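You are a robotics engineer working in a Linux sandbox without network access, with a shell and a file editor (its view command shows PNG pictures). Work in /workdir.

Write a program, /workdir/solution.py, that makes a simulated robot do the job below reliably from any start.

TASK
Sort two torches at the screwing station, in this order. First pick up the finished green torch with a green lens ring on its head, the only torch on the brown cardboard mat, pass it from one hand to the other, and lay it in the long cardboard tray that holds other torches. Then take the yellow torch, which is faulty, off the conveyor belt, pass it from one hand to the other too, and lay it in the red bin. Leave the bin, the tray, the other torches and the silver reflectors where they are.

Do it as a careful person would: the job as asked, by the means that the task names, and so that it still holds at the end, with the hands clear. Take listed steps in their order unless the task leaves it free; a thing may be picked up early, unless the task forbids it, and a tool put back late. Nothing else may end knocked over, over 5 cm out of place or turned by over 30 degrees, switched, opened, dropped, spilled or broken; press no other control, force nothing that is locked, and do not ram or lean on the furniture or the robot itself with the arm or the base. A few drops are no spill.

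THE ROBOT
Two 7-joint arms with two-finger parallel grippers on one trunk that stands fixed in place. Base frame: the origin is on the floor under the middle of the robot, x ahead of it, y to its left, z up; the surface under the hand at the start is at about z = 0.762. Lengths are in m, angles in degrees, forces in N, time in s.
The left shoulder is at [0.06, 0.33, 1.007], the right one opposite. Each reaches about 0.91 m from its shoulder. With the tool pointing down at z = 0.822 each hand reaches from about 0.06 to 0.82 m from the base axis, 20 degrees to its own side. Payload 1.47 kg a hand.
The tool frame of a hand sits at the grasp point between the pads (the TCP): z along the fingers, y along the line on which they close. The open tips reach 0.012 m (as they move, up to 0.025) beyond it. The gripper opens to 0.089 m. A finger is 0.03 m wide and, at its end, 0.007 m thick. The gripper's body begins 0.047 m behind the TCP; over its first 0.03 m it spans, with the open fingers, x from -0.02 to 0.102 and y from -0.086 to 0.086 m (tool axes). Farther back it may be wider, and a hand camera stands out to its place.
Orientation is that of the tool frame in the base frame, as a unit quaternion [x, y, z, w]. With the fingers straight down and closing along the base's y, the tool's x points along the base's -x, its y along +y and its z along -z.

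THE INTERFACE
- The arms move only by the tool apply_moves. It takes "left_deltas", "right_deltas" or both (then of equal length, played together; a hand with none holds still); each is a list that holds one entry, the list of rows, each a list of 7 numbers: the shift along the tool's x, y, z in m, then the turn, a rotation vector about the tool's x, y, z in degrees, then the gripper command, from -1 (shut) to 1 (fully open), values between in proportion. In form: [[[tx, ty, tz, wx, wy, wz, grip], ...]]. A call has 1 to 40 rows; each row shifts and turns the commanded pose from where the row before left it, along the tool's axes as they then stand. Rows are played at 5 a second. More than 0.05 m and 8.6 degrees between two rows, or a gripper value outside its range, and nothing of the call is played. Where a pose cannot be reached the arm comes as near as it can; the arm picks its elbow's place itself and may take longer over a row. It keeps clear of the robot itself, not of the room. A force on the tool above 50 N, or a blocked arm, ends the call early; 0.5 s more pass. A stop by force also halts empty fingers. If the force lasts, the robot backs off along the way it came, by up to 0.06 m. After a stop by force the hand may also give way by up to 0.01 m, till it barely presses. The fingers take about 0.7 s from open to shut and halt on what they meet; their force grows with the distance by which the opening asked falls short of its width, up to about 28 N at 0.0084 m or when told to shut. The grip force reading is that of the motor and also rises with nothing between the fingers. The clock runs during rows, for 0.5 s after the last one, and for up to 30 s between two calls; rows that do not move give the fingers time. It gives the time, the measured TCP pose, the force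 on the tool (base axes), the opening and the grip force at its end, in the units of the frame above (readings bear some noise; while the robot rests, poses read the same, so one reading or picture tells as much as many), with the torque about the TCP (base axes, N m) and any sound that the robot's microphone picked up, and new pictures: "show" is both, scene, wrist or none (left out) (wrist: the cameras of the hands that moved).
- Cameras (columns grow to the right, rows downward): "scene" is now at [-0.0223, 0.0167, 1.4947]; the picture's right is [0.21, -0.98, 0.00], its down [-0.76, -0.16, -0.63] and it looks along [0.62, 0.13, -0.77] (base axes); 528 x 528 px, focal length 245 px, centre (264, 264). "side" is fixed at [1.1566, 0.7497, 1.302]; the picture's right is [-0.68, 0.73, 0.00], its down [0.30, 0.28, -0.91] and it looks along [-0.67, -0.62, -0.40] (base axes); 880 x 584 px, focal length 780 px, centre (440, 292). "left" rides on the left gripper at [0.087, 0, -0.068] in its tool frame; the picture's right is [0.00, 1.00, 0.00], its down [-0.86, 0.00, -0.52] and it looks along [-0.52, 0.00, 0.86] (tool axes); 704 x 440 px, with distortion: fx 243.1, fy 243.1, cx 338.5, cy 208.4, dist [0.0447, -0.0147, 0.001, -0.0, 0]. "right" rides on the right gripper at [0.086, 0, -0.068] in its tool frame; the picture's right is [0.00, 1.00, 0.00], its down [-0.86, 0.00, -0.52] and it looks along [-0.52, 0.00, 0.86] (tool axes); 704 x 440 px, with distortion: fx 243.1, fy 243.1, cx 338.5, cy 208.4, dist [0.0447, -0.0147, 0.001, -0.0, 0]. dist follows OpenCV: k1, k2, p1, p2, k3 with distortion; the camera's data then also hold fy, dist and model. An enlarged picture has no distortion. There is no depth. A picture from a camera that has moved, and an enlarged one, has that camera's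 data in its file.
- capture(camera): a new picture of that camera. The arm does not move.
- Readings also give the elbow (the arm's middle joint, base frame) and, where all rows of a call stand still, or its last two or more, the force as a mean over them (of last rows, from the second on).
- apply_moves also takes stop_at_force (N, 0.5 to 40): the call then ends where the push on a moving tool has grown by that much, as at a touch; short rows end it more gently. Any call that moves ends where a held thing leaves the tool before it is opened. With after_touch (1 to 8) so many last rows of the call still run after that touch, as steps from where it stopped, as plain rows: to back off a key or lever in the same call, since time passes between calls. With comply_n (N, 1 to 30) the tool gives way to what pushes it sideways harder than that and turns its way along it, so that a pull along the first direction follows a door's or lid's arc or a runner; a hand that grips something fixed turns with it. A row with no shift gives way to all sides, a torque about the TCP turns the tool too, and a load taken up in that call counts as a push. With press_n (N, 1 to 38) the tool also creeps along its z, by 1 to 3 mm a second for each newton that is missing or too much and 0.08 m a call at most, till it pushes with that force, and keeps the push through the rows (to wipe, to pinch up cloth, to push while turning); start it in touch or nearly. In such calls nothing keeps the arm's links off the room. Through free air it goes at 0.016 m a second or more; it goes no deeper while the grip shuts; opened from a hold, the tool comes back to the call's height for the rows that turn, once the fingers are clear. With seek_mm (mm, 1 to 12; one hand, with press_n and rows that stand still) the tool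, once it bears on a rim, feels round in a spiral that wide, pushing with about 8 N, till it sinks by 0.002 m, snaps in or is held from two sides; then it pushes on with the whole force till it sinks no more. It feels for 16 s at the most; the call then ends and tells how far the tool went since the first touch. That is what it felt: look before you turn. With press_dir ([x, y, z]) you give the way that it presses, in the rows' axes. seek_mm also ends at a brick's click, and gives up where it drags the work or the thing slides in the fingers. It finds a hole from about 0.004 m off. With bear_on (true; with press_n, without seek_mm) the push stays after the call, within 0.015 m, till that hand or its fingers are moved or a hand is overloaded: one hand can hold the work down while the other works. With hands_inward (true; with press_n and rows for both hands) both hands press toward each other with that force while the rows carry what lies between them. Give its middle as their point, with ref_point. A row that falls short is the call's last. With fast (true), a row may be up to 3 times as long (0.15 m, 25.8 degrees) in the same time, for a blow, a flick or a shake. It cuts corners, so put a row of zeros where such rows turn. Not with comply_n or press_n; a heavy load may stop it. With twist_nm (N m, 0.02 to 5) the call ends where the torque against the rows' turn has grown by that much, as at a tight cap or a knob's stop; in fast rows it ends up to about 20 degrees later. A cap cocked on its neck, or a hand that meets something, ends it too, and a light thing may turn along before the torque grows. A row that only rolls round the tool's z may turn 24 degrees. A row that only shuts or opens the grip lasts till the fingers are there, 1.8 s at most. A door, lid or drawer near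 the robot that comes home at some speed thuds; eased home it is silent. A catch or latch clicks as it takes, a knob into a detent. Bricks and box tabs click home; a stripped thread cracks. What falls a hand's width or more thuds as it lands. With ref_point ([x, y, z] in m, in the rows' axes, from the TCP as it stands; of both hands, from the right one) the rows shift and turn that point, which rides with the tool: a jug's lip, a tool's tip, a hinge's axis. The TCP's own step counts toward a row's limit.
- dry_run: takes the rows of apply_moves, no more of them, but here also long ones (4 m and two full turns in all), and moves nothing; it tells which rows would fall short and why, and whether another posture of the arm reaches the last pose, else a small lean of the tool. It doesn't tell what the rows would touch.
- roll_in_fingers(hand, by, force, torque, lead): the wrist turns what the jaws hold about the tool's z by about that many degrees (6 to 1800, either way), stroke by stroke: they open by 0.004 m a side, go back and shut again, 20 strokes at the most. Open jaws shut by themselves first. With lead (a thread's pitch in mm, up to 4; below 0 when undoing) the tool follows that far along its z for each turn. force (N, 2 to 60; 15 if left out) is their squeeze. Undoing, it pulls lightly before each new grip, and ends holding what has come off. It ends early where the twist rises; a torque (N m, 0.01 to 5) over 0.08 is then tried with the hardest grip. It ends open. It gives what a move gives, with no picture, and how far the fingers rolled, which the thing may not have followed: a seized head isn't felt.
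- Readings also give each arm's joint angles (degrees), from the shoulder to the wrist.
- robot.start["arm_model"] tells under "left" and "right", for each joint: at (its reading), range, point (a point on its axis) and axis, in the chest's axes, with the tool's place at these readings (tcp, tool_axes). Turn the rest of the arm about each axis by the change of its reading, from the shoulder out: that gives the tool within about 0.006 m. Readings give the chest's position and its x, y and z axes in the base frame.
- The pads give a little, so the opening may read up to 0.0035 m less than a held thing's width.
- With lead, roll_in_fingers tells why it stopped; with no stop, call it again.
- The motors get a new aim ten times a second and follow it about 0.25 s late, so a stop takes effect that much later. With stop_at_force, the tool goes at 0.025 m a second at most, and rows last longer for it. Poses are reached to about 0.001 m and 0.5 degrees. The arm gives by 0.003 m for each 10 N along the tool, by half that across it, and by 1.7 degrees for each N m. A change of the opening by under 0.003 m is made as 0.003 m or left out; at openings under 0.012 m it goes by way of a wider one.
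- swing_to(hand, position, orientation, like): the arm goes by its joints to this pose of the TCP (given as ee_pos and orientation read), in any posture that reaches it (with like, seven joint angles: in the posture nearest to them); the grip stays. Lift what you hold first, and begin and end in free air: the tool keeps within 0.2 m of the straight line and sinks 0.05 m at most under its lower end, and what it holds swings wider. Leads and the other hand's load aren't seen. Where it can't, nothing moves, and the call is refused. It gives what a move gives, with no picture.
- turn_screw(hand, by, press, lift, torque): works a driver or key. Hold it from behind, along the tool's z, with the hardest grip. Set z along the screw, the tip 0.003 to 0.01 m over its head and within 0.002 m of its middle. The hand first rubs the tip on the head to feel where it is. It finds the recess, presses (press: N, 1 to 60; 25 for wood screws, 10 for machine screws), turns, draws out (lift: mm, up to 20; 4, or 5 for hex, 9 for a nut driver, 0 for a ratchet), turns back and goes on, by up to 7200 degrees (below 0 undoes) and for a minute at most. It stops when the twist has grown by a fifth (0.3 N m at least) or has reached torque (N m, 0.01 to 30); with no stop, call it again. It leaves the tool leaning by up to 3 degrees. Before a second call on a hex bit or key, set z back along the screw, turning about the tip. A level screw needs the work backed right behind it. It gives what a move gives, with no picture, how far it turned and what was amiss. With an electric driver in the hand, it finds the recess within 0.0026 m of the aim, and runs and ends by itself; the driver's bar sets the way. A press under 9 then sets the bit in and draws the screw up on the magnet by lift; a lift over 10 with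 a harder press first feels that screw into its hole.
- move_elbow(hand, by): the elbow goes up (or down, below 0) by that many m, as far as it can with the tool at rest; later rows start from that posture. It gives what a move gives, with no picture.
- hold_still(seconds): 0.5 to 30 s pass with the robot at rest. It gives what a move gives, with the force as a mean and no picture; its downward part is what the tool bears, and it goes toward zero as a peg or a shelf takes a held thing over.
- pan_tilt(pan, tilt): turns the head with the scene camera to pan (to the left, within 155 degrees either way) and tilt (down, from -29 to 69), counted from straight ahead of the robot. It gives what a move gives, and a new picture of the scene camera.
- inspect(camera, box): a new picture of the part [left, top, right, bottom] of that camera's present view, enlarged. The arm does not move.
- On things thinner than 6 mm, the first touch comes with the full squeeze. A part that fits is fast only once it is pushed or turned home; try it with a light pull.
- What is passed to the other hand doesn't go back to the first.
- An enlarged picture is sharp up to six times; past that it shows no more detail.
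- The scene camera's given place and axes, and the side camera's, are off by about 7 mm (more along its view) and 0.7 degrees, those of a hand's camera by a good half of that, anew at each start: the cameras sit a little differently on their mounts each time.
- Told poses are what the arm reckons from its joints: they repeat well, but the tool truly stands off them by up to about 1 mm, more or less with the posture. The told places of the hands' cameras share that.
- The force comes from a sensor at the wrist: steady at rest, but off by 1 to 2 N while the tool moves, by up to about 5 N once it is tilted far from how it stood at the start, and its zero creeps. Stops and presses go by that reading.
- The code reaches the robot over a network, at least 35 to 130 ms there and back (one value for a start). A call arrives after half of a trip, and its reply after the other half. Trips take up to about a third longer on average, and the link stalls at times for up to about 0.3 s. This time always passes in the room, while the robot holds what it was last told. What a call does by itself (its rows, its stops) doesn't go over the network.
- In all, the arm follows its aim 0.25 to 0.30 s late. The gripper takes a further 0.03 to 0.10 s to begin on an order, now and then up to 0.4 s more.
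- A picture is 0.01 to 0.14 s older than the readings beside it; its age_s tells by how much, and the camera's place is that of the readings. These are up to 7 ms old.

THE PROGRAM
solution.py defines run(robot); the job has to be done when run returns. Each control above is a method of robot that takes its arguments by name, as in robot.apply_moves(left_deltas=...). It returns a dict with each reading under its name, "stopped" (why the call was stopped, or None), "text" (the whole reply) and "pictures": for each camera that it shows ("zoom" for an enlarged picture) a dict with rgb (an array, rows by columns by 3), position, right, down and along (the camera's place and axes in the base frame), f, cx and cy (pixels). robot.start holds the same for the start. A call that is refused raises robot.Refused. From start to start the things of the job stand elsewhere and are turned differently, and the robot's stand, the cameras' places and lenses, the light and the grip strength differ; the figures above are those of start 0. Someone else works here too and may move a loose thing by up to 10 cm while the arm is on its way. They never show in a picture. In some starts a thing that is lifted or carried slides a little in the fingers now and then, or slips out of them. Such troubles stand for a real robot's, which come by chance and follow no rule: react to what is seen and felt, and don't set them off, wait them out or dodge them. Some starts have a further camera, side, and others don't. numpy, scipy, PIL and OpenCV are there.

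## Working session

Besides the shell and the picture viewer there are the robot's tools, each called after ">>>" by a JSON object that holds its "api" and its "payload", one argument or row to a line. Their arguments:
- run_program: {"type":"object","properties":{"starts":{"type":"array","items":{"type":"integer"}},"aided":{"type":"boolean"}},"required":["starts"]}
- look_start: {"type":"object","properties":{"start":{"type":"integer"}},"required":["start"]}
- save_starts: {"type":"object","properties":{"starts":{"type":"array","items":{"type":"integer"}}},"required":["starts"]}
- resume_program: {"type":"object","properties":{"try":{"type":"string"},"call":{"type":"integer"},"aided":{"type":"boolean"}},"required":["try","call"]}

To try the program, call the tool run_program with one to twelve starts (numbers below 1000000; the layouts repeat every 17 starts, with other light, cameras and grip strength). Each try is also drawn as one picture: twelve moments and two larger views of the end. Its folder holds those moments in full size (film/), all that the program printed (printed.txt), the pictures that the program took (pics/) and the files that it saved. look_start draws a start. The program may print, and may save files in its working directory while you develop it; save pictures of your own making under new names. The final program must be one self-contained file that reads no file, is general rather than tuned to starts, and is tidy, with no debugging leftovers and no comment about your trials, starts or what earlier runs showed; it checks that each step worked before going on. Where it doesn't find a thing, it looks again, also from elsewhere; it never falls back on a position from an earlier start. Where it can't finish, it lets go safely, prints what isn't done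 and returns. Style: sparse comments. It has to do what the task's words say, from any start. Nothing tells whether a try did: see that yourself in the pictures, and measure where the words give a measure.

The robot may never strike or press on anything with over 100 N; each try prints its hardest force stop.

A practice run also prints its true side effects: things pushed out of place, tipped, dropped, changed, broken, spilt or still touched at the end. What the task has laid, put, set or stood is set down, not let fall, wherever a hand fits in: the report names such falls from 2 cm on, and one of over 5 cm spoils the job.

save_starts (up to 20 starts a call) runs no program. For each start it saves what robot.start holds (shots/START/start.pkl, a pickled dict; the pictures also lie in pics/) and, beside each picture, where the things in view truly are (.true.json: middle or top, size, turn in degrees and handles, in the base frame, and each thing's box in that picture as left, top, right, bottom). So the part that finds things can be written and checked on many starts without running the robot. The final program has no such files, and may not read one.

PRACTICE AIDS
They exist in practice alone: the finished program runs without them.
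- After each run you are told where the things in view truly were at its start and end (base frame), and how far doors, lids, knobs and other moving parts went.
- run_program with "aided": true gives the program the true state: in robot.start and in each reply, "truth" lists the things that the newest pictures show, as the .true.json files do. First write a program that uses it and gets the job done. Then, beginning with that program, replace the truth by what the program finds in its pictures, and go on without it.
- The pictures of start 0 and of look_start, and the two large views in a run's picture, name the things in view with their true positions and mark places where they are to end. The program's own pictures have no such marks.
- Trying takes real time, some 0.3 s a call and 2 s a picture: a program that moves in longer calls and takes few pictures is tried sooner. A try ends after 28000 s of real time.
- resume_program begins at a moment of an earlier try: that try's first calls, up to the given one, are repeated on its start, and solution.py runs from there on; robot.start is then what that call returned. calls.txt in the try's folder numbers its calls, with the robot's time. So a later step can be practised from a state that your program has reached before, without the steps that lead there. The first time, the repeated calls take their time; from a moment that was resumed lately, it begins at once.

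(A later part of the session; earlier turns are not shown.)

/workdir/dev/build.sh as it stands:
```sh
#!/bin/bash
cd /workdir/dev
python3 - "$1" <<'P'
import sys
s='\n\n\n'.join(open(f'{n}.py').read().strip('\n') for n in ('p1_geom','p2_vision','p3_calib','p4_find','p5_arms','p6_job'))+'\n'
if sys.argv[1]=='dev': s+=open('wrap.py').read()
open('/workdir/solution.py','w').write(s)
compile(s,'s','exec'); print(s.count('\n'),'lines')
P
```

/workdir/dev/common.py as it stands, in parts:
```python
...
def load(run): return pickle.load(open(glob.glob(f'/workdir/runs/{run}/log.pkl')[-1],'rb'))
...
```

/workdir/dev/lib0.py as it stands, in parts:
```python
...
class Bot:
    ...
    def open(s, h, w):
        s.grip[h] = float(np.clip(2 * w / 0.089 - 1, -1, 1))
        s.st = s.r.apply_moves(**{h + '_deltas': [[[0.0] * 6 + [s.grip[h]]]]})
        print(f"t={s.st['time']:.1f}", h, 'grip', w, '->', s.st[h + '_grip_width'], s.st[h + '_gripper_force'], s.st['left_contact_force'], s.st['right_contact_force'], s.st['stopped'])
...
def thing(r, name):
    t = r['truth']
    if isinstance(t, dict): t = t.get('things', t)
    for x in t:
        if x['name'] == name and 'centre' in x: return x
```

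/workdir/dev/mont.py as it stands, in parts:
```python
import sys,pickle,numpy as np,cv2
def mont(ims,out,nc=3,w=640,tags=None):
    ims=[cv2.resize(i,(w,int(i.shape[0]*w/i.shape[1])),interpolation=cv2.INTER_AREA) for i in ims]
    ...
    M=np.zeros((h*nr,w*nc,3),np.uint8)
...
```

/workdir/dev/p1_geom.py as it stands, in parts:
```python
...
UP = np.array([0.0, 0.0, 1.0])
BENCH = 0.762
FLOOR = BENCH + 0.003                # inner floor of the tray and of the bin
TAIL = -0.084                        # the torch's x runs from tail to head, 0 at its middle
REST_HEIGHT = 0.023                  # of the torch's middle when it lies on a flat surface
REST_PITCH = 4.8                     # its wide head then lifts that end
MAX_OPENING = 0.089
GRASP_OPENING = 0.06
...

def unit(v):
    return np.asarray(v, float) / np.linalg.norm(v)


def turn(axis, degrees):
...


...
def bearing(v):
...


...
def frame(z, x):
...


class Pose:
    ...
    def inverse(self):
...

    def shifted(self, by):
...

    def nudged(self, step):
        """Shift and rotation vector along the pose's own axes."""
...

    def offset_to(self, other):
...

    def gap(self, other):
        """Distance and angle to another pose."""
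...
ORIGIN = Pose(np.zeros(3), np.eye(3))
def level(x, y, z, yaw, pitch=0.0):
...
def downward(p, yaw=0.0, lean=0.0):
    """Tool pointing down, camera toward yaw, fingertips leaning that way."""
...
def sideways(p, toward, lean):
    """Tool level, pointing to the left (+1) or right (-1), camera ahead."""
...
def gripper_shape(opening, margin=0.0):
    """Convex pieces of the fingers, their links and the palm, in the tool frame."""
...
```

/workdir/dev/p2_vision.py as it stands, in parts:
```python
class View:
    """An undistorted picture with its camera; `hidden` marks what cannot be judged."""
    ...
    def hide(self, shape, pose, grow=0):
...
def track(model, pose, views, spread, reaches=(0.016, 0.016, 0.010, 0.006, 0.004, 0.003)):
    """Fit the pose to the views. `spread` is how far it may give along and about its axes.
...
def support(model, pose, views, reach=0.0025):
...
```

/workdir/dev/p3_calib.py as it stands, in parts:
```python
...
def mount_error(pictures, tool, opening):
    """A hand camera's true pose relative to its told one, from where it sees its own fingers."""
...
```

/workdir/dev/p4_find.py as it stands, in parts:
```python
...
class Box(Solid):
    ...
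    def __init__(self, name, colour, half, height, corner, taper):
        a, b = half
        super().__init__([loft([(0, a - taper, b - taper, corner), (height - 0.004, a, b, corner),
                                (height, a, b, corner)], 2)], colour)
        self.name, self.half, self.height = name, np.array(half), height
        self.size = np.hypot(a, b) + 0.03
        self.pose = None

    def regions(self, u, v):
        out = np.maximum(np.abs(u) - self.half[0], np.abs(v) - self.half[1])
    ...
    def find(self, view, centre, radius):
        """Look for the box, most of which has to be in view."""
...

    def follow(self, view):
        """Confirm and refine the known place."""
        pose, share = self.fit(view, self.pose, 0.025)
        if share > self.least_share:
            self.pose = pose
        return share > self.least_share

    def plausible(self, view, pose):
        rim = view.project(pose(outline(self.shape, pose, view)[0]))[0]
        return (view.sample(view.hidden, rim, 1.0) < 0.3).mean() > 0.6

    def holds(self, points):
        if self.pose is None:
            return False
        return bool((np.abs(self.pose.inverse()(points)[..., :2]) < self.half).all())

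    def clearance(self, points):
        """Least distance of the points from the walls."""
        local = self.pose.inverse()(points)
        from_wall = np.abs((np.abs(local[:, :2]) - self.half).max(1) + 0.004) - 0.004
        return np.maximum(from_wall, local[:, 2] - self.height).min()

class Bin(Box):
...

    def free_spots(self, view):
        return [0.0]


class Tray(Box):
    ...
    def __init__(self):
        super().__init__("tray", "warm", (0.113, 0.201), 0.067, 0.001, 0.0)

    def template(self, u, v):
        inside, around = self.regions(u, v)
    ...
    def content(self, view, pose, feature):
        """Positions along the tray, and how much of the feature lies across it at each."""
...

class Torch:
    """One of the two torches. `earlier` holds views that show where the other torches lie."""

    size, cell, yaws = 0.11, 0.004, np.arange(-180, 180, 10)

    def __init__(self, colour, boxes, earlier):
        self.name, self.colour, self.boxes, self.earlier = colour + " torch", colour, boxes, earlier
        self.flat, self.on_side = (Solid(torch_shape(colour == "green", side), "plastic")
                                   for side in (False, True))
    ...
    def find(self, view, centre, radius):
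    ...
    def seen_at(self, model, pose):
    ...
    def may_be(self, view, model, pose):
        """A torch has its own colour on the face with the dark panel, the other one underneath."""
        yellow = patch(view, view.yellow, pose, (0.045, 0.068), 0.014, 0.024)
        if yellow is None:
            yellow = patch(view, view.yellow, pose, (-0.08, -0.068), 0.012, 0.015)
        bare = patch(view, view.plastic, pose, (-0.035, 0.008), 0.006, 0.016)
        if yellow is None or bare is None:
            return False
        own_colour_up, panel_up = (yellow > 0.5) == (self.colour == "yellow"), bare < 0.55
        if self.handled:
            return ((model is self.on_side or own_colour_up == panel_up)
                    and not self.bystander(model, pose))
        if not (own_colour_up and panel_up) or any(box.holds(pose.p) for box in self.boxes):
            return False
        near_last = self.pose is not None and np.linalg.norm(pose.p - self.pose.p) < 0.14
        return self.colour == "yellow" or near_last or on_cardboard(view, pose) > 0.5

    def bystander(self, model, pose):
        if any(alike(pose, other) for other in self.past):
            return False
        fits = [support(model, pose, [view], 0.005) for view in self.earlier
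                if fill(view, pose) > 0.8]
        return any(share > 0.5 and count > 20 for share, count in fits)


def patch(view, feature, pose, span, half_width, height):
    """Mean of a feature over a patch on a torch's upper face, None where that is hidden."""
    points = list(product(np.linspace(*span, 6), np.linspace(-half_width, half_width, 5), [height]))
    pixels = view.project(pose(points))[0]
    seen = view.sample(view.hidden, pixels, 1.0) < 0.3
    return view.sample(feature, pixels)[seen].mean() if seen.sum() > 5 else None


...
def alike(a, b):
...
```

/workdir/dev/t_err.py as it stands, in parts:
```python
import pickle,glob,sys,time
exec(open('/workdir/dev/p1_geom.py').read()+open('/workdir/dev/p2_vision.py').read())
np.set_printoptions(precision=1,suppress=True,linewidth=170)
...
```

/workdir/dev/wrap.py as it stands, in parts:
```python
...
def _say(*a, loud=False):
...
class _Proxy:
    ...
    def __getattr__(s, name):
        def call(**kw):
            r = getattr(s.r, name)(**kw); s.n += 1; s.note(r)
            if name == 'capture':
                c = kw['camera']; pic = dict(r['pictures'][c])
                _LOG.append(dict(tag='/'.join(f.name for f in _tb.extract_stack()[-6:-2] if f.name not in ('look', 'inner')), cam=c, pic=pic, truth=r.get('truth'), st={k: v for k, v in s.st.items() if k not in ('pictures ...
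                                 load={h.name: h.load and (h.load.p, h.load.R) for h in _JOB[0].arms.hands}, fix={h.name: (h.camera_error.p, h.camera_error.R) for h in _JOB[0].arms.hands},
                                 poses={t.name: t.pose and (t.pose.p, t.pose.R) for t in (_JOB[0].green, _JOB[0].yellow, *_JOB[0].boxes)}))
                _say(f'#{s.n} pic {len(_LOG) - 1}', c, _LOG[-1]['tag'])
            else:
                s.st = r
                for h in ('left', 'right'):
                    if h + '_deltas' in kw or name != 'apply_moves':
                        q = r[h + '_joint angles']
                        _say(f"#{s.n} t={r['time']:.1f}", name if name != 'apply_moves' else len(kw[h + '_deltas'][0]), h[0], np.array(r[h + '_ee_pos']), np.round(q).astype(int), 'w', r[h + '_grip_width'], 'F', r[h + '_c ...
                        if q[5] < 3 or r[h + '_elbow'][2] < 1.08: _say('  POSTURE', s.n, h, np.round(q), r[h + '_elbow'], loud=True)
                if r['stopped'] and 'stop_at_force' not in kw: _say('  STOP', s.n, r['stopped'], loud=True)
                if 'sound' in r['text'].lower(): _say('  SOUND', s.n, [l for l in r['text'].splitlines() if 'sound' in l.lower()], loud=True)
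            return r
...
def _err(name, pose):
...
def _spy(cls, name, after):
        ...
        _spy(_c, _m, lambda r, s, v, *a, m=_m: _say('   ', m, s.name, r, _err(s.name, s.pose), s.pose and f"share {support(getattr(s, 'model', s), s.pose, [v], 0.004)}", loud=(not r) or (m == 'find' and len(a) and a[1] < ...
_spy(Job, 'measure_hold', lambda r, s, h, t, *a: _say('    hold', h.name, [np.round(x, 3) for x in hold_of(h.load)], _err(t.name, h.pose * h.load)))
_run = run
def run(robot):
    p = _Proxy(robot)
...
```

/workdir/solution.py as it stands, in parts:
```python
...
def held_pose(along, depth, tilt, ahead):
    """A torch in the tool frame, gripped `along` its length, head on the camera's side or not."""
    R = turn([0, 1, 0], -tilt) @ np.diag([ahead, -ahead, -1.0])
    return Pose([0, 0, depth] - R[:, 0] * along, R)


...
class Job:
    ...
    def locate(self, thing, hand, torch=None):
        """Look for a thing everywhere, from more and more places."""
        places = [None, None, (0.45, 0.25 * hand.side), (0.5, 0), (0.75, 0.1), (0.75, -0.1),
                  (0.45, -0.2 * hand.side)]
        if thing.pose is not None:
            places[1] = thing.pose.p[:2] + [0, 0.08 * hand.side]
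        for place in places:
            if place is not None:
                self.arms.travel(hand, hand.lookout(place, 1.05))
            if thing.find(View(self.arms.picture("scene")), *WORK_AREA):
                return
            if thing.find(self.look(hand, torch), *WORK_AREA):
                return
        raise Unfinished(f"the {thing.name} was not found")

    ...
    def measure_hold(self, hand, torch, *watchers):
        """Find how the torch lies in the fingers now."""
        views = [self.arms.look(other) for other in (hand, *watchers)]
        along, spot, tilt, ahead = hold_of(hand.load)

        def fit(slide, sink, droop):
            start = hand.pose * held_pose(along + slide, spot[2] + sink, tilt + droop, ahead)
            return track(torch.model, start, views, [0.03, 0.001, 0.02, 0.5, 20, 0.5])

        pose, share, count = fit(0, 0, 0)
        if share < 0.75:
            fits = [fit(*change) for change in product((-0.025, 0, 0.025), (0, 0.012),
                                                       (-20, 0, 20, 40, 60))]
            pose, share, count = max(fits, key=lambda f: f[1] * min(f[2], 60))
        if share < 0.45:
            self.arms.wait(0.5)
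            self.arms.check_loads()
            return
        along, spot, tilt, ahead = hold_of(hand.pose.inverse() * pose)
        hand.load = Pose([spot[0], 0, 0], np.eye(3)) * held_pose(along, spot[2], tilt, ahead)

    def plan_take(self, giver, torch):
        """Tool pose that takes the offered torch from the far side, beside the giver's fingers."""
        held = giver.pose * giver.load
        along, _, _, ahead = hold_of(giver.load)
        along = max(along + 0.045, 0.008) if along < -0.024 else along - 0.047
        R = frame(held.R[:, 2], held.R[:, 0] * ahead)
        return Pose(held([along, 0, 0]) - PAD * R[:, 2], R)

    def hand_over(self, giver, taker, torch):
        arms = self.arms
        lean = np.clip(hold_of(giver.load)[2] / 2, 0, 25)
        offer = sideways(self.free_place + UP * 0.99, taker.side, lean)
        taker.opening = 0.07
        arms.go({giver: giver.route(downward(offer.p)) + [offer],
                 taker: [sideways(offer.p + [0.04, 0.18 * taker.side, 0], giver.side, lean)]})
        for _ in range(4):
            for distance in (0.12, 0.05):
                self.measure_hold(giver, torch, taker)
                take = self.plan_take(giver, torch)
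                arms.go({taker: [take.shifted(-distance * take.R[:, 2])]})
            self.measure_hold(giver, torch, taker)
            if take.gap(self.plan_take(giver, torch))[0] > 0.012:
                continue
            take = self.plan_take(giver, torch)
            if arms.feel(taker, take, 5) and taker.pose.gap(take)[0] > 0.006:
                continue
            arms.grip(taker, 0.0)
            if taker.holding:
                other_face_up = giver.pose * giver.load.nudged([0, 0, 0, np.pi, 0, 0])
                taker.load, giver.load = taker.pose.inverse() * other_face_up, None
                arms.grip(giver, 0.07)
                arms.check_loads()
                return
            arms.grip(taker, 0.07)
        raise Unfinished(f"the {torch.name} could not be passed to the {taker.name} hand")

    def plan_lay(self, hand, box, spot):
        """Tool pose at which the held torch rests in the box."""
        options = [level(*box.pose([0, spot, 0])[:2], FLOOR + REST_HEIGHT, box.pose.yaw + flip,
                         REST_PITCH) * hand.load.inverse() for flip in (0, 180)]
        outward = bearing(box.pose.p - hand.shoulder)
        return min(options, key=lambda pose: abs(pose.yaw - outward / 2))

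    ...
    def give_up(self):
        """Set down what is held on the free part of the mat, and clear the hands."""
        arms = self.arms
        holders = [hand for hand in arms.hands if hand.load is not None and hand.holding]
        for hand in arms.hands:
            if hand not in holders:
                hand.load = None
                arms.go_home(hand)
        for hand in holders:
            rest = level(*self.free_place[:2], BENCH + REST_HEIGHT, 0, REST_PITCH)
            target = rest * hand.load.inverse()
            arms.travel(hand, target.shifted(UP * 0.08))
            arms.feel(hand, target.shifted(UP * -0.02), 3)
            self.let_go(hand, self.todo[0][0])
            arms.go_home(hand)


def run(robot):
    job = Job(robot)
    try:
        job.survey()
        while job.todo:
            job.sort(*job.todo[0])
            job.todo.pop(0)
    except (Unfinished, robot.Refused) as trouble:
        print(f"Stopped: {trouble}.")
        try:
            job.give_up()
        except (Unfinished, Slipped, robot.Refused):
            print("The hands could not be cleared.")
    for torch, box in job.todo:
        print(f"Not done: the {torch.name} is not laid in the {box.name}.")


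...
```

```bash
cd /workdir/dev; cat > p5_arms.py <<'E'
class Unfinished(Exception):
    pass


class Slipped(Exception):
    pass


class Hand:
    def __init__(self, arms, name):
        self.arms, self.name = arms, name
        self.side = 1 if name == "left" else -1
        start = arms.robot.start
        self.shoulder = np.add(start["chest position"], start["arm_model"][name]["point"][1])
        self.home = downward([0.42, 0.22 * self.side, 1.06], 0, 12)
        self.opening = MAX_OPENING
        self.camera_error = ORIGIN
        self.torch = None
        self.load = None             # pose of the held torch in the tool frame

    def reading(self, key):
        return self.arms.state[f"{self.name}_{key}"]

    @property
    def pose(self):
        rotation = Rotation.from_quat(self.reading("orientation"))
        return Pose(self.reading("ee_pos"), rotation.as_matrix())

    @property
    def width(self):
        return self.reading("grip_width")

    @property
    def holding(self):
        return 0.022 < self.width < 0.064

    def overstretch(self, pose):
        """How far the pose lies beyond the arm's comfortable reach."""
        z = pose.R[:, 2]
        span = self.shoulder - (pose.p - 0.247 * z)
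        return max(np.hypot(span @ z, np.linalg.norm(np.cross(span, z)) - 0.076) - 0.625, 0.0)

    def row(self, shift=(0, 0, 0), rotation=(0, 0, 0)):
        return [float(v) for v in (*shift, *rotation, min(2 * self.opening / MAX_OPENING - 1, 1))]

    def rows(self, path, step):
        rows, here = [], self.pose
        for target in path:
            distance, angle = here.gap(target)
            n = int(max(distance / step, angle / 8.0)) + 1
            shift, spin = np.split(here.offset_to(target) / n, 2)
            for _ in range(n):
                rows.append(self.row(shift, np.degrees(spin)))
                shift = Rotation.from_rotvec(-spin).apply(shift)
            here = target
        return rows

    def route(self, target):
        """Way to a pose over the bench that passes above the things on it."""
        here = self.pose
        if np.hypot(*(target.p - here.p)[:2]) < 0.025 and here.gap(target)[1] < 12:
            return [target]
        start, end = raised(here), raised(target)
        if abs(here.yaw - target.yaw) > 120 or start.p[0] - end.p[0] > 0.2:
            return [start, downward((start.p + 3 * end.p) / 4), end, target]
        return [start, end, target]

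    def lookout(self, point, height=0.97):
        """Pose from which the camera sees a place on the bench well."""
        stances = ((0.06, 22), (0.02, 12), (-0.03, 0), (-0.1, -15),
                   (0.1, 30), (0.16, 40), (0.25, 50), (0.35, 55))
        poses = [downward([point[0] - back, point[1], height], 0, lean) for back, lean in stances]
        return min(poses, key=lambda pose: self.overstretch(pose) + max(0.31 - pose.p[0], 0))


def raised(pose):
    return pose.shifted(UP * max(TRAVEL_HEIGHT - pose.p[2], 0))


class Arms:
    def __init__(self, robot):
        self.robot, self.state = robot, robot.start
        self.hands = self.left, self.right = Hand(self, "left"), Hand(self, "right")

    def other(self, hand):
        return self.left if hand is self.right else self.right

    def nearer(self, point):
        return self.left if point[1] > 0 else self.right

    def play(self, rows, **options):
        """Play rows for one or both hands; returns why they were stopped, if they were."""
        n = max(map(len, rows.values()))
        rows = {hand: own + [hand.row()] * (n - len(own)) for hand, own in rows.items()}
        for i in range(0, n, 40):
            deltas = {hand.name + "_deltas": [own[i:i + 40]] for hand, own in rows.items()}
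            self.state = self.robot.apply_moves(**deltas, **options)
            if self.state["stopped"]:
                break
        return self.state["stopped"]

    def check_loads(self, wait=0.0):
        if wait:
            self.state = self.robot.hold_still(seconds=wait)
        for hand in self.hands:
            if hand.torch and not hand.holding:
                raise Slipped(hand)

    def go(self, paths, step=0.04):
        for _ in range(2):
            stopped = self.play({hand: hand.rows(path, step) for hand, path in paths.items()})
            self.check_loads(1.0 if stopped else 0.0)
            gaps = {hand: hand.pose.gap(path[-1]) for hand, path in paths.items()}
            paths = {hand: paths[hand] if stopped else paths[hand][-1:]
                     for hand, (distance, angle) in gaps.items() if distance > 0.012 or angle > 5}
            if not paths:
                return
            if stopped and ("force" in stopped or "block" in stopped):
                break
        raise Unfinished(f"the {next(iter(paths)).name} hand was held up on its way")

    def travel(self, hand, target):
        other = self.other(hand)
        if (other.pose.p[1] - target.p[1]) * other.side < 0.19:
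            aside = target.p[1] + 0.24 * other.side - other.home.p[1]
            self.go({other: other.route(other.home.shifted([0, aside, 0]))})
        self.go({hand: hand.route(target)})

    def rise(self, hand):
        if hand.pose.p[2] < TRAVEL_HEIGHT - 0.005:
            self.go({hand: [raised(hand.pose)]}, 0.025)

    def go_home(self, *hands):
        """Hands that point at each other back off first."""
        self.go({hand: hand.route(hand.home) if hand.pose.R[2, 2] < -0.3
                 else [hand.pose.nudged([0, 0, -0.1, 0, 0, 0]), hand.home] for hand in hands})

    def feel(self, hand, target, force):
        """Move slowly toward the target; tells whether the hand met something."""
        stopped = self.play({hand: hand.rows([target], 0.005)}, stop_at_force=force)
        self.check_loads(0.5 if stopped else 0.0)
        return bool(stopped)

    def grip(self, hand, opening):
        hand.opening = opening
        self.play({hand: [hand.row()]})

    def picture(self, camera):
        return self.robot.capture(camera=camera)["pictures"][camera]

    def look(self, hand, past_load=True):
        view = View(self.picture(hand.name))
        view.camera = view.camera * hand.camera_error
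        view.hide(gripper_shape(hand.width, 0.002), hand.pose)
        if hand.torch and past_load:
            view.hide(hand.torch.model.shape, hand.pose * hand.load, 8)
        return view

    def prepare(self):
        """Turn both cameras outward, and measure how they sit on their mounts."""
        first = {hand: self.picture(hand.name) for hand in self.hands}
        paths = {hand: [hand.home] for hand in self.hands}
        for hand in self.hands:
            if abs(hand.pose.yaw) > 120:
                paths[hand].insert(0, downward(hand.home.p, -90 * hand.side))
        self.go(paths)
        for hand in self.hands:
            pictures = first[hand], self.picture(hand.name)
            hand.camera_error = mount_error(pictures, hand.pose, hand.width)
E
cat > p6_job.py <<'E'
def held_pose(along, depth, tilt, ahead):
    """A torch in the tool frame, gripped `along` its length, head on the camera's side or not."""
    R = turn([0, 1, 0], -tilt) @ np.diag([ahead, -ahead, -1.0])
    return Pose([0, 0, depth] - R[:, 0] * along, R)


def hold_of(load):
    """The arguments of held_pose that give this load."""
    ahead = 1.0 if load.R[1, 1] < 0 else -1.0
    x, _, z = load.R[:, 0]
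    tilt = np.clip(np.degrees(np.arctan2(ahead * z, ahead * x)), -75, 75)
    along = -load.p[0] / (ahead * np.cos(np.radians(tilt)))
    return along, load.p[2] + along * z, tilt, ahead


def plan_grasp(hand, torch, places):
    """Cost and tool pose for taking the torch by its sides, as upright as the reach allows."""
    fingers = np.vstack(gripper_shape(GRASP_OPENING)[:6])
    outward = bearing(torch.pose.p - hand.shoulder)
    options = []
    for (rank, along), flip, lean in product(enumerate(places), (0, 180), range(0, 61, 5)):
        pose = downward(torch.pose([along, 0, 0]), torch.pose.yaw + flip, lean)
        lowest = FLOOR + PAD * np.cos(np.radians(lean)) + 0.015 * np.sin(np.radians(lean))
        pose = pose.shifted(UP * max(lowest - pose.p[2], 0) - PAD * pose.R[:, 2])
        room = min(box.clearance(pose(fingers)) for box in torch.boxes)
        cost = (rank + lean / 20 + flip / 180 + abs(pose.yaw - hand.pose.yaw) / 200
                + max(abs(pose.yaw - outward / 2) - 95, 0) / 5 + 500 * max(0.004 - room, 0)
                + 1000 * max(hand.overstretch(pose), hand.overstretch(raised(pose))))
        options.append((cost, pose))
    return min(options, key=lambda option: option[0])


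def plan_take(giver):
    """Tool pose that takes the offered torch from the far side, beside the giver's fingers."""
    held = giver.pose * giver.load
    along, _, _, ahead = hold_of(giver.load)
    along = max(along + 0.045, MIDDLE_GRIPS[0]) if along < -0.024 else along - 0.047
    R = frame(held.R[:, 2], held.R[:, 0] * ahead)
    return Pose(held([along, 0, 0]) - PAD * R[:, 2], R)


def plan_lay(hand, box, spot):
    """Tool pose at which the held torch rests in the box."""
    x, y, _ = box.pose([0, spot, 0])
    options = [level(x, y, FLOOR + REST_HEIGHT, box.pose.yaw + flip, REST_PITCH)
               * hand.load.inverse() for flip in (0, 180)]
    outward = bearing(box.pose.p - hand.shoulder)
    return min(options, key=lambda pose: abs(pose.yaw - outward / 2))


class Job:
    def __init__(self, robot):
        self.arms = Arms(robot)
        self.boxes = self.tray, self.bin = Tray(), Bin()
        self.earlier = []
        self.green = Torch("green", self.boxes, self.earlier)
        self.yellow = Torch("yellow", self.boxes, self.earlier)
        self.todo = [(self.green, self.tray), (self.yellow, self.bin)]
        self.free_place = None

    def locate(self, thing, hand):
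        """Look for a thing all over the bench, and again from other places."""
        places = [(0.5, 0.0), (0.45, 0.3 * hand.side), (0.75, 0.1), (0.75, -0.1),
                  (0.45, -0.15 * hand.side)]
        if thing.pose is not None:
            places.insert(0, thing.pose.p)
        for place in [None] + places:
            if place is not None:
                self.arms.travel(hand, hand.lookout(place, 1.05))
            if (thing.find(View(self.arms.picture("scene")), *WORK_AREA)
                    or thing.find(self.arms.look(hand), *WORK_AREA)):
                return
        raise Unfinished(f"the {thing.name} was not found")

    def survey(self):
        arms = self.arms
        arms.prepare()
        self.earlier.append(View(arms.picture("scene")))
        for box, hand in zip(self.boxes, arms.hands):
            if not box.find(self.earlier[0], *WORK_AREA):
                self.locate(box, hand)
            hand = arms.nearer(box.pose.p)
            view = arms.look(hand)
            if not box.follow(view):
                arms.travel(hand, hand.lookout(box.pose.p, 1.05))
                view = arms.look(hand)
                box.follow(view)
            box.note_content(view)
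            self.earlier.append(view)

    def still_there(self, hand, torch, tolerance):
        """Look at the torch, or for it; tells whether it lies where it was thought to."""
        before, view = torch.pose, self.arms.look(hand)
        if not torch.follow(view):
            self.locate(torch, hand)
            return False
        if not torch.handled and hand.pose.p[2] > TRAVEL_HEIGHT:
            self.earlier.append(view)
        return before.gap(torch.pose)[0] < tolerance

    def look_over(self, hand, torch):
        """Bring the open hand to where it sees the whole torch."""
        self.arms.rise(hand)
        hand.opening = MAX_OPENING
        for _ in range(4):
            self.arms.travel(hand, hand.lookout(torch.pose.p))
            if self.still_there(hand, torch, 0.06):
                return
        raise Unfinished(f"the {torch.name} was not seen clearly")

    def pick(self, hand, torch, places):
        """One attempt, with a look at each stage of the way down; tells whether it worked."""
        arms = self.arms
        cost, grasp = plan_grasp(hand, torch, places)
        if cost > 30:
            raise Unfinished(f"the {torch.name} lies out of reach")
        hand.opening = GRASP_OPENING
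        arms.travel(hand, grasp.shifted(UP * 0.07))
        if not self.still_there(hand, torch, 0.015):
            return False
        before, grasp = grasp, plan_grasp(hand, torch, places)[1]
        arms.travel(hand, grasp.shifted(UP * 0.06))
        if arms.feel(hand, grasp, 5) and hand.pose.p[2] > grasp.p[2] + 0.006:
            places.append(places.pop(0))
            return False
        pose, share = torch.fit(arms.look(hand), torch.model, torch.pose)
        if share < 0.4 or pose.gap(torch.pose)[0] > 0.012:
            return False
        arms.grip(hand, 0.0)
        torch.handled = True
        if not hand.holding:
            arms.grip(hand, GRASP_OPENING)
            return False
        torch.model = torch.on_side if hand.width < 0.038 else torch.flat
        hand.torch, hand.load = torch, hand.pose.inverse() * torch.pose
        arms.rise(hand)
        return True

    def measure_hold(self, hand, *watchers):
        """Find how the torch lies in the fingers now."""
        views = [self.arms.look(other, past_load=False) for other in (hand, *watchers)]
        model = hand.torch.model
        along, depth, tilt, ahead = hold_of(hand.load)

        def fit(slide, sink, droop):
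            start = hand.pose * held_pose(along + slide, depth + sink, tilt + droop, ahead)
            pose = track(model, start, views, [0.03, 0.001, 0.02, 0.5, 20, 0.5])[0]
            share, count = support(model, pose, views, 0.004)
            return share * min(count / 60, 1), pose

        share, pose = fit(0, 0, 0)
        if share < 0.8:
            changes = product((-0.025, 0, 0.025), (0, 0.012), (-20, 0, 20, 40))
            best = max((fit(*change) for change in changes), key=lambda pair: pair[0])
            if best[0] > share + 0.1:
                share, pose = best
        if share > 0.5:
            hand.load = held_pose(*hold_of(hand.pose.inverse() * pose))
        else:
            self.arms.check_loads(0.5)

    def hand_over(self, giver, taker):
        """The giver lets go only when the taker's fingers have closed on the torch's body."""
        arms, torch = self.arms, giver.torch
        lean = np.clip(hold_of(giver.load)[2] / 2, 0, 25)
        offer = sideways(self.free_place + UP * OFFER_HEIGHT, taker.side, lean)
        waiting = sideways(offer.p + [0.04, 0.18 * taker.side, 0], giver.side, lean)
        taker.opening = TAKE_OPENING
        arms.go({giver: giver.route(downward(offer.p)) + [offer], taker: [taker.home, waiting]})
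        self.measure_hold(giver, taker)
        for _ in range(4):
            take = plan_take(giver)
            arms.go({taker: [take.nudged([0, 0, -back, 0, 0, 0]) for back in (0.12, 0.055)]})
            self.measure_hold(giver, taker)
            before, take = take, plan_take(giver)
            if before.gap(take)[0] > 0.012:
                continue
            if arms.feel(taker, take, 5) and taker.pose.gap(take)[0] > 0.006:
                continue
            arms.grip(taker, 0.0)
            if taker.holding and taker.width < 0.048:
                other_face_up = giver.pose * giver.load.nudged([0, 0, 0, np.pi, 0, 0])
                taker.torch, taker.load = torch, taker.pose.inverse() * other_face_up
                giver.torch = None
                arms.grip(giver, TAKE_OPENING)
                arms.check_loads()
                return
            arms.grip(taker, TAKE_OPENING)
        raise Unfinished(f"the {torch.name} could not be passed to the {taker.name} hand")

    def hover(self, hand, box, spot, height):
        """Hold the torch over its spot; tells whether box and torch are as they were thought."""
        target = plan_lay(hand, box, spot)
        self.arms.travel(hand, target.shifted(UP * height))
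        self.measure_hold(hand)
        if not box.follow(self.arms.look(hand)):
            self.arms.go_home(hand)
            self.locate(box, hand)
            return False
        return target.gap(plan_lay(hand, box, spot))[0] < 0.02

    def lay(self, hand, box):
        """Lower the torch till it touches, and let go only if that is at the floor's height."""
        arms, misses = self.arms, 0
        for _ in range(8):
            spot = box.spots[misses % len(box.spots)]
            if not (self.hover(hand, box, spot, 0.15) and self.hover(hand, box, spot, 0.11)):
                continue
            target = plan_lay(hand, box, spot)
            arms.go({hand: [target.shifted(UP * 0.08)]})
            touched = arms.feel(hand, target.shifted(UP * -0.02), 3)
            if touched and hand.pose.p[2] < target.p[2] + 0.014 + 0.003 * misses:
                self.let_go(hand)
                return
            misses += 1
        raise Unfinished(f"the {hand.torch.name} found no room in the {box.name}")

    def let_go(self, hand):
        hand.torch.seen_at(hand.torch.model, hand.pose * hand.load)
        hand.torch = None
        self.arms.grip(hand, hand.width + 0.012)
        self.arms.rise(hand)

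    def choose_giver(self, torch, box, places):
        """The hand away from the box, unless the other one gets at the torch far better."""
        taker = self.arms.nearer(box.pose.p)
        return min(self.arms.hands,
                   key=lambda hand: plan_grasp(hand, torch, places)[0] + 10 * (hand is taker))

    def sort(self, torch, box):
        arms = self.arms
        tail_grips, middle_grips = list(TAIL_GRIPS), list(MIDDLE_GRIPS)
        self.locate(torch, arms.other(arms.nearer(box.pose.p)))
        if self.free_place is None:
            self.free_place = np.clip(torch.pose.p, [0.44, -0.1, 0], [0.5, 0.1, 0])
        taker, laid = None, False
        for _ in range(14):
            hand = taker or self.choose_giver(torch, box, tail_grips)
            try:
                self.look_over(hand, torch)
                if laid and box.bears(torch.pose):
                    arms.go_home(hand)
                    return
                laid = False
                if taker is None and hand is not self.choose_giver(torch, box, tail_grips):
                    arms.go_home(hand)
                    continue
                if not self.pick(hand, torch, middle_grips if taker else tail_grips):
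                    continue
                if taker is None:
                    self.hand_over(hand, arms.other(hand))
                    taker = arms.other(hand)
                    arms.go_home(hand)
                self.lay(taker, box)
                laid = True
            except Slipped as slip:
                self.after_slip(slip.args[0])
        raise Unfinished(f"the {torch.name} could not be got into the {box.name}")

    def after_slip(self, hand):
        print(f"The {hand.torch.name} slipped out of the {hand.name} hand; looking for it.")
        lost = hand.pose * hand.load
        hand.torch.pose = level(*lost.p[:2], BENCH + REST_HEIGHT, lost.yaw, REST_PITCH)
        hand.torch = None
        self.arms.go_home(*self.arms.hands)

    def give_up(self):
        """Set down what is held on the free part of the mat, and clear the hands."""
        arms = self.arms
        for hand in sorted(arms.hands, key=lambda hand: hand.torch is not None):
            if hand.torch and hand.holding:
                rest = level(*self.free_place[:2], BENCH + REST_HEIGHT, 0, REST_PITCH)
                target = rest * hand.load.inverse()
                arms.travel(hand, target.shifted(UP * 0.08))
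                arms.feel(hand, target.shifted(UP * -0.02), 3)
                self.let_go(hand)
            hand.torch = None
            arms.go_home(hand)


def run(robot):
    job = Job(robot)
    try:
        job.survey()
        while job.todo:
            job.sort(*job.todo[0])
            job.todo.pop(0)
    except (Unfinished, robot.Refused) as trouble:
        print(f"Stopped: {trouble}.")
        try:
            job.give_up()
        except (Unfinished, Slipped, robot.Refused):
            print("The hands could not be cleared.")
    for torch, box in job.todo:
        print(f"Not done: the {torch.name} is not laid in the {box.name}.")
E
python3 - <<'E'
s=open('p6_job.py').read()
s=s.replace("        before, grasp = grasp, plan_grasp(hand, torch, places)[1]\n","        grasp = plan_grasp(hand, torch, places)[1]\n")
open('p6_job.py','w').write(s)
s=open('p1_geom.py').read()
a=s.index('MAX_OPENING = 0.089'); b=s.index('\n\ndef unit')
s=s[:a]+'''TAIL_GRIPS = (-0.045, -0.06, -0.03, 0.015)       # places along the torch, the best first
MIDDLE_GRIPS = (0.008, -0.015, -0.04)
PAD = 0.012                          # the pads close on a torch this far beyond the TCP
MAX_OPENING, GRASP_OPENING, TAKE_OPENING = 0.089, 0.06, 0.07
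TRAVEL_HEIGHT, OFFER_HEIGHT = 0.95, 0.99
WORK_AREA = np.array([0.35, 0.0]), 0.6           # middle and radius of what the arms can reach
'''+s[b:]
open('p1_geom.py','w').write(s)
s=open('p4_find.py').read()
s=s.replace('''        self.pose = None

    def regions''','''        self.pose, self.spots = None, [0.0]

    def regions''')
a=s.index('    def follow(self, view):\n        """Confirm'); b=s.index('    def plausible')
s=s[:a]+'''    def follow(self, view):
        """Confirm the known place; a large correction has to fit clearly better."""
        pose, share = self.fit(view, self.pose, 0.025)
        if share < self.least_share:
            return False
        if pose.gap(self.pose)[0] < 0.008 or share > support(self, self.pose, [view])[0] + 0.15:
            self.pose = pose
        return True

    def note_content(self, view):
        pass

'''+s[b:]
s=s.replace('''        if self.pose is None:
            return False
        return bool((np.abs(self.pose.inverse()(points)[..., :2]) < self.half).all())
''','''        return bool((np.abs(self.pose.inverse()(points)[..., :2]) < self.half).all())

    def bears(self, torch_pose):
        """Whether a torch at this pose lies inside, down on the floor."""
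        return (self.holds(torch_pose([[TAIL, 0, 0], [-TAIL, 0, 0]]))
                and torch_pose.p[2] < FLOOR + REST_HEIGHT + 0.025)
''')
s=s.replace('''
    def free_spots(self, view):
        return [0.0]
''','')
s=s.replace('''0.067, 0.001, 0.0)
''','''0.067, 0.001, 0.0)
        self.stock_at = None
''')
a=s.index('    def free_spots(self, view):\n        """Places'); b=s.index('class Torch')
s=s[:a]+'''    def stock_edge(self, view):
        """Where along the tray its torches begin."""
        along, torches = self.content(view, self.pose, view.plastic)
        return along[torches > 0.25].min(initial=self.half[1])

    def note_content(self, view):
        """List free spots along the tray, the roomiest first."""
        self.stock_at = self.stock_edge(view)
        along, filled = self.content(view, self.pose, 1 - view.card)
        taken = np.r_[along[filled > 0.2], -self.half[1], self.half[1]]
        room = np.abs(along[:, None] - taken).min(1)
        self.spots = []
        while len(self.spots) < 3:
            self.spots.append(along[room.argmax()])
            room[np.abs(along - self.spots[-1]) < 0.03] = -1

    def follow(self, view):
        """From close by, only the torches in it show whether the tray has moved lengthwise."""
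        return super().follow(view) and (self.stock_at is None
                                         or abs(self.stock_edge(view) - self.stock_at) < 0.03)


'''+s[b:]
a=s.index('    def bystander'); b=s.index('def patch')
s=s[:a]+'''    def bystander(self, pose):
        """Whether another torch lay there already."""
        if any(alike(pose, own) for own in self.past):
            return False
        fits = [self.fit(view, self.flat, pose) for view in self.earlier]
        return any(share > 0.45 and alike(pose, there) for there, share in fits)


'''+s[b:]
s=s.replace('''            return ((model is self.on_side or own_colour_up == panel_up)
                    and not self.bystander(model, pose))''','''            return (model is self.on_side or own_colour_up == panel_up) and not self.bystander(pose)''')
open('p4_find.py','w').write(s)
s=open('wrap.py').read()
s=s.replace("load={h.name: h.load and","load={h.name: h.torch and")
s=s.replace("lambda r, s, h, t, *a: _say('    hold', h.name, [np.round(x, 3) for x in hold_of(h.load)], _err(t.name, h.pose * h.load))","lambda r, s, h, *a: _say('    hold', h.name, np.array(hold_of(h.load)) * [1000, 1000, 1, 1], _err(h.torch.name, h.pose * h.load))")
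s=s.replace('''_run = run
''','''_spy(Tray, 'stock_edge', lambda r, s, v: _say('    stock', r))
_run = run
''')
open('wrap.py','w').write(s)
E
./build.sh dev; python3 - <<'E'
from common import *
for a in (1.0,-1.0):
    print(hold_of(held_pose(-0.045,0.013,25,a)))
T=level(0.5,0,0.785,10,4.8)
for yaw in (10,190):
    G=downward(T([-0.045,0,0]),yaw,30); G=G.shifted(-PAD*G.R[:,2]); l=G.inverse()*T; h=hold_of(l); print(h, l.gap(held_pose(*h)))
E
```

```text
1149 lines
(np.float64(-0.045000000000000005), np.float64(0.012999999999999994), np.float64(25.0), 1.0)
(np.float64(-0.045000000000000005), np.float64(0.013000000000000003), np.float64(25.0), -1.0)
(np.float64(-0.04500000000000001), np.float64(0.0120000000000001), np.float64(25.199999999999996), 1.0) (np.float64(0.0), np.float64(1.7642233963268083e-15))
(np.float64(-0.04500000000000007), np.float64(0.012000000000000201), np.float64(34.79999999999999), -1.0) (np.float64(1.734723475976807e-18), np.float64(7.470178025920961e-15))
```

```bash
cd /workdir; ls; ls dev runs; wc -l dev/p*.py solution.py; cat dev/build.sh; cat dev/wrap.py
```

```text
dev
pics
runs
shots
solution.py
start0
v
dev:
build.sh
common.py
e1.py
e2.py
kin.py
lib0.py
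mont.py
p1_geom.py
p2_vision.py
p3_calib.py
p4_find.py
p5_arms.py
p6_job.py
shapefit.py
t_a.py
t_cal.py
t_err.py
t_find.py
t_size.py
t_tray.py
t_tray2.py
t_tray3.py
t_tray4.py
wrap.py

runs:
002_start0
003_start1
003_start2
003_start3
003_start4
003_start5
003_start6
005_start16
005_start7
005_start8
006_start1009
006_start2030
006_start3051
006_start4072
006_start5093
006_start6114
006_start7135
006_start8156
  148 dev/p1_geom.py
  175 dev/p2_vision.py
   36 dev/p3_calib.py
  261 dev/p4_find.py
  169 dev/p5_arms.py
  295 dev/p6_job.py
 1149 solution.py
 2233 total
#!/bin/bash
cd /workdir/dev
python3 - "$1" <<'P'
import sys
s='\n\n\n'.join(open(f'{n}.py').read().strip('\n') for n in ('p1_geom','p2_vision','p3_calib','p4_find','p5_arms','p6_job'))+'\n'
if sys.argv[1]=='dev': s+=open('wrap.py').read()
open('/workdir/solution.py','w').write(s)
compile(s,'s','exec'); print(s.count('\n'),'lines')
P


import pickle as _pk, traceback as _tb
_LOG, _TXT = [], []
_NAMES = {'green torch': 'green-ringed torch', 'yellow torch': 'unscrewed torch', 'tray': 'cardboard tray', 'red bin': 'reject bin'}
_TRUE = {}
def _say(*a, loud=False):
    line = ' '.join(str(x) for x in a); _TXT.append(line)
    if loud: print(line)
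np.set_printoptions(precision=3, suppress=True, linewidth=200)
class _Proxy:
    def __init__(s, r): s.r = r; s.start = r.start; s.Refused = r.Refused; s.st = r.start; s.n = 0; s.note(r.start)
    def note(s, r):
        for x in (r.get('truth') or [])[::-1]:
            if 'centre' in x and x['name'] in _NAMES.values():
                old = _TRUE.get(x['name'])
                if old and x['name'] in ('cardboard tray', 'reject bin') and np.linalg.norm(np.subtract(old['centre'], x['centre'])) > 0.004:
                    _say('  TRUTH moved', x['name'], old['centre'], old['yaw'], x['centre'], x['yaw'], loud=True)
                _TRUE[x['name']] = x
    def __getattr__(s, name):
        def call(**kw):
            r = getattr(s.r, name)(**kw); s.n += 1; s.note(r)
            if name == 'capture':
                c = kw['camera']; pic = dict(r['pictures'][c])
                _LOG.append(dict(tag='/'.join(f.name for f in _tb.extract_stack()[-6:-2] if f.name not in ('look', 'inner')), cam=c, pic=pic, truth=r.get('truth'), st={k: v for k, v in s.st.items() if k not in ('pictures', 'truth')},
                                 load={h.name: h.torch and (h.load.p, h.load.R) for h in _JOB[0].arms.hands}, fix={h.name: (h.camera_error.p, h.camera_error.R) for h in _JOB[0].arms.hands},
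                                 poses={t.name: t.pose and (t.pose.p, t.pose.R) for t in (_JOB[0].green, _JOB[0].yellow, *_JOB[0].boxes)}))
                _say(f'#{s.n} pic {len(_LOG) - 1}', c, _LOG[-1]['tag'])
            else:
                s.st = r
                for h in ('left', 'right'):
                    if h + '_deltas' in kw or name != 'apply_moves':
                        q = r[h + '_joint angles']
                        _say(f"#{s.n} t={r['time']:.1f}", name if name != 'apply_moves' else len(kw[h + '_deltas'][0]), h[0], np.array(r[h + '_ee_pos']), np.round(q).astype(int), 'w', r[h + '_grip_width'], 'F', r[h + '_contact_force'], r['stopped'] or '')
                        if q[5] < 3 or r[h + '_elbow'][2] < 1.08: _say('  POSTURE', s.n, h, np.round(q), r[h + '_elbow'], loud=True)
                if r['stopped'] and 'stop_at_force' not in kw: _say('  STOP', s.n, r['stopped'], loud=True)
                if 'sound' in r['text'].lower(): _say('  SOUND', s.n, [l for l in r['text'].splitlines() if 'sound' in l.lower()], loud=True)
            return r
        return call
def _err(name, pose):
    x = _TRUE.get(_NAMES[name])
    if pose is None: return 'None'
    return f"{pose.p} yaw {pose.yaw:.0f}" + (f" err {np.round((pose.p - x['centre']) * 1000)[:3 if 'torch' in name else 2]} {wrap(pose.yaw - x['yaw'] - 90, 180):.1f}" if x else '')
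def _spy(cls, name, after):
    f = getattr(cls, name)
    def inner(*a, **k):
        r = f(*a, **k); after(r, *a); return r
    setattr(cls, name, inner)
_JOB = []
_spy(Job, '__init__', lambda r, s, *a: _JOB.append(s))
for _c in (Box, Torch):
    for _m in ('find', 'follow'):
        _spy(_c, _m, lambda r, s, v, *a, m=_m: _say('   ', m, s.name, r, _err(s.name, s.pose), s.pose and f"share {support(getattr(s, 'model', s), s.pose, [v], 0.004)}", loud=(not r) or (m == 'find' and len(a) and a[1] < 0.5)))
_spy(Job, 'measure_hold', lambda r, s, h, *a: _say('    hold', h.name, np.array(hold_of(h.load)) * [1000, 1000, 1, 1], _err(h.torch.name, h.pose * h.load)))
_spy(Tray, 'stock_edge', lambda r, s, v: _say('    stock', r))
_run = run
def run(robot):
    p = _Proxy(robot)
    try:
        _run(p)
    finally:
        print('calls', p.n, 'pics', len(_LOG), 't', p.st['time'])
        _pk.dump(_LOG, open('log.pkl', 'wb')); open('log.txt', 'w').write('\n'.join(_TXT))
```

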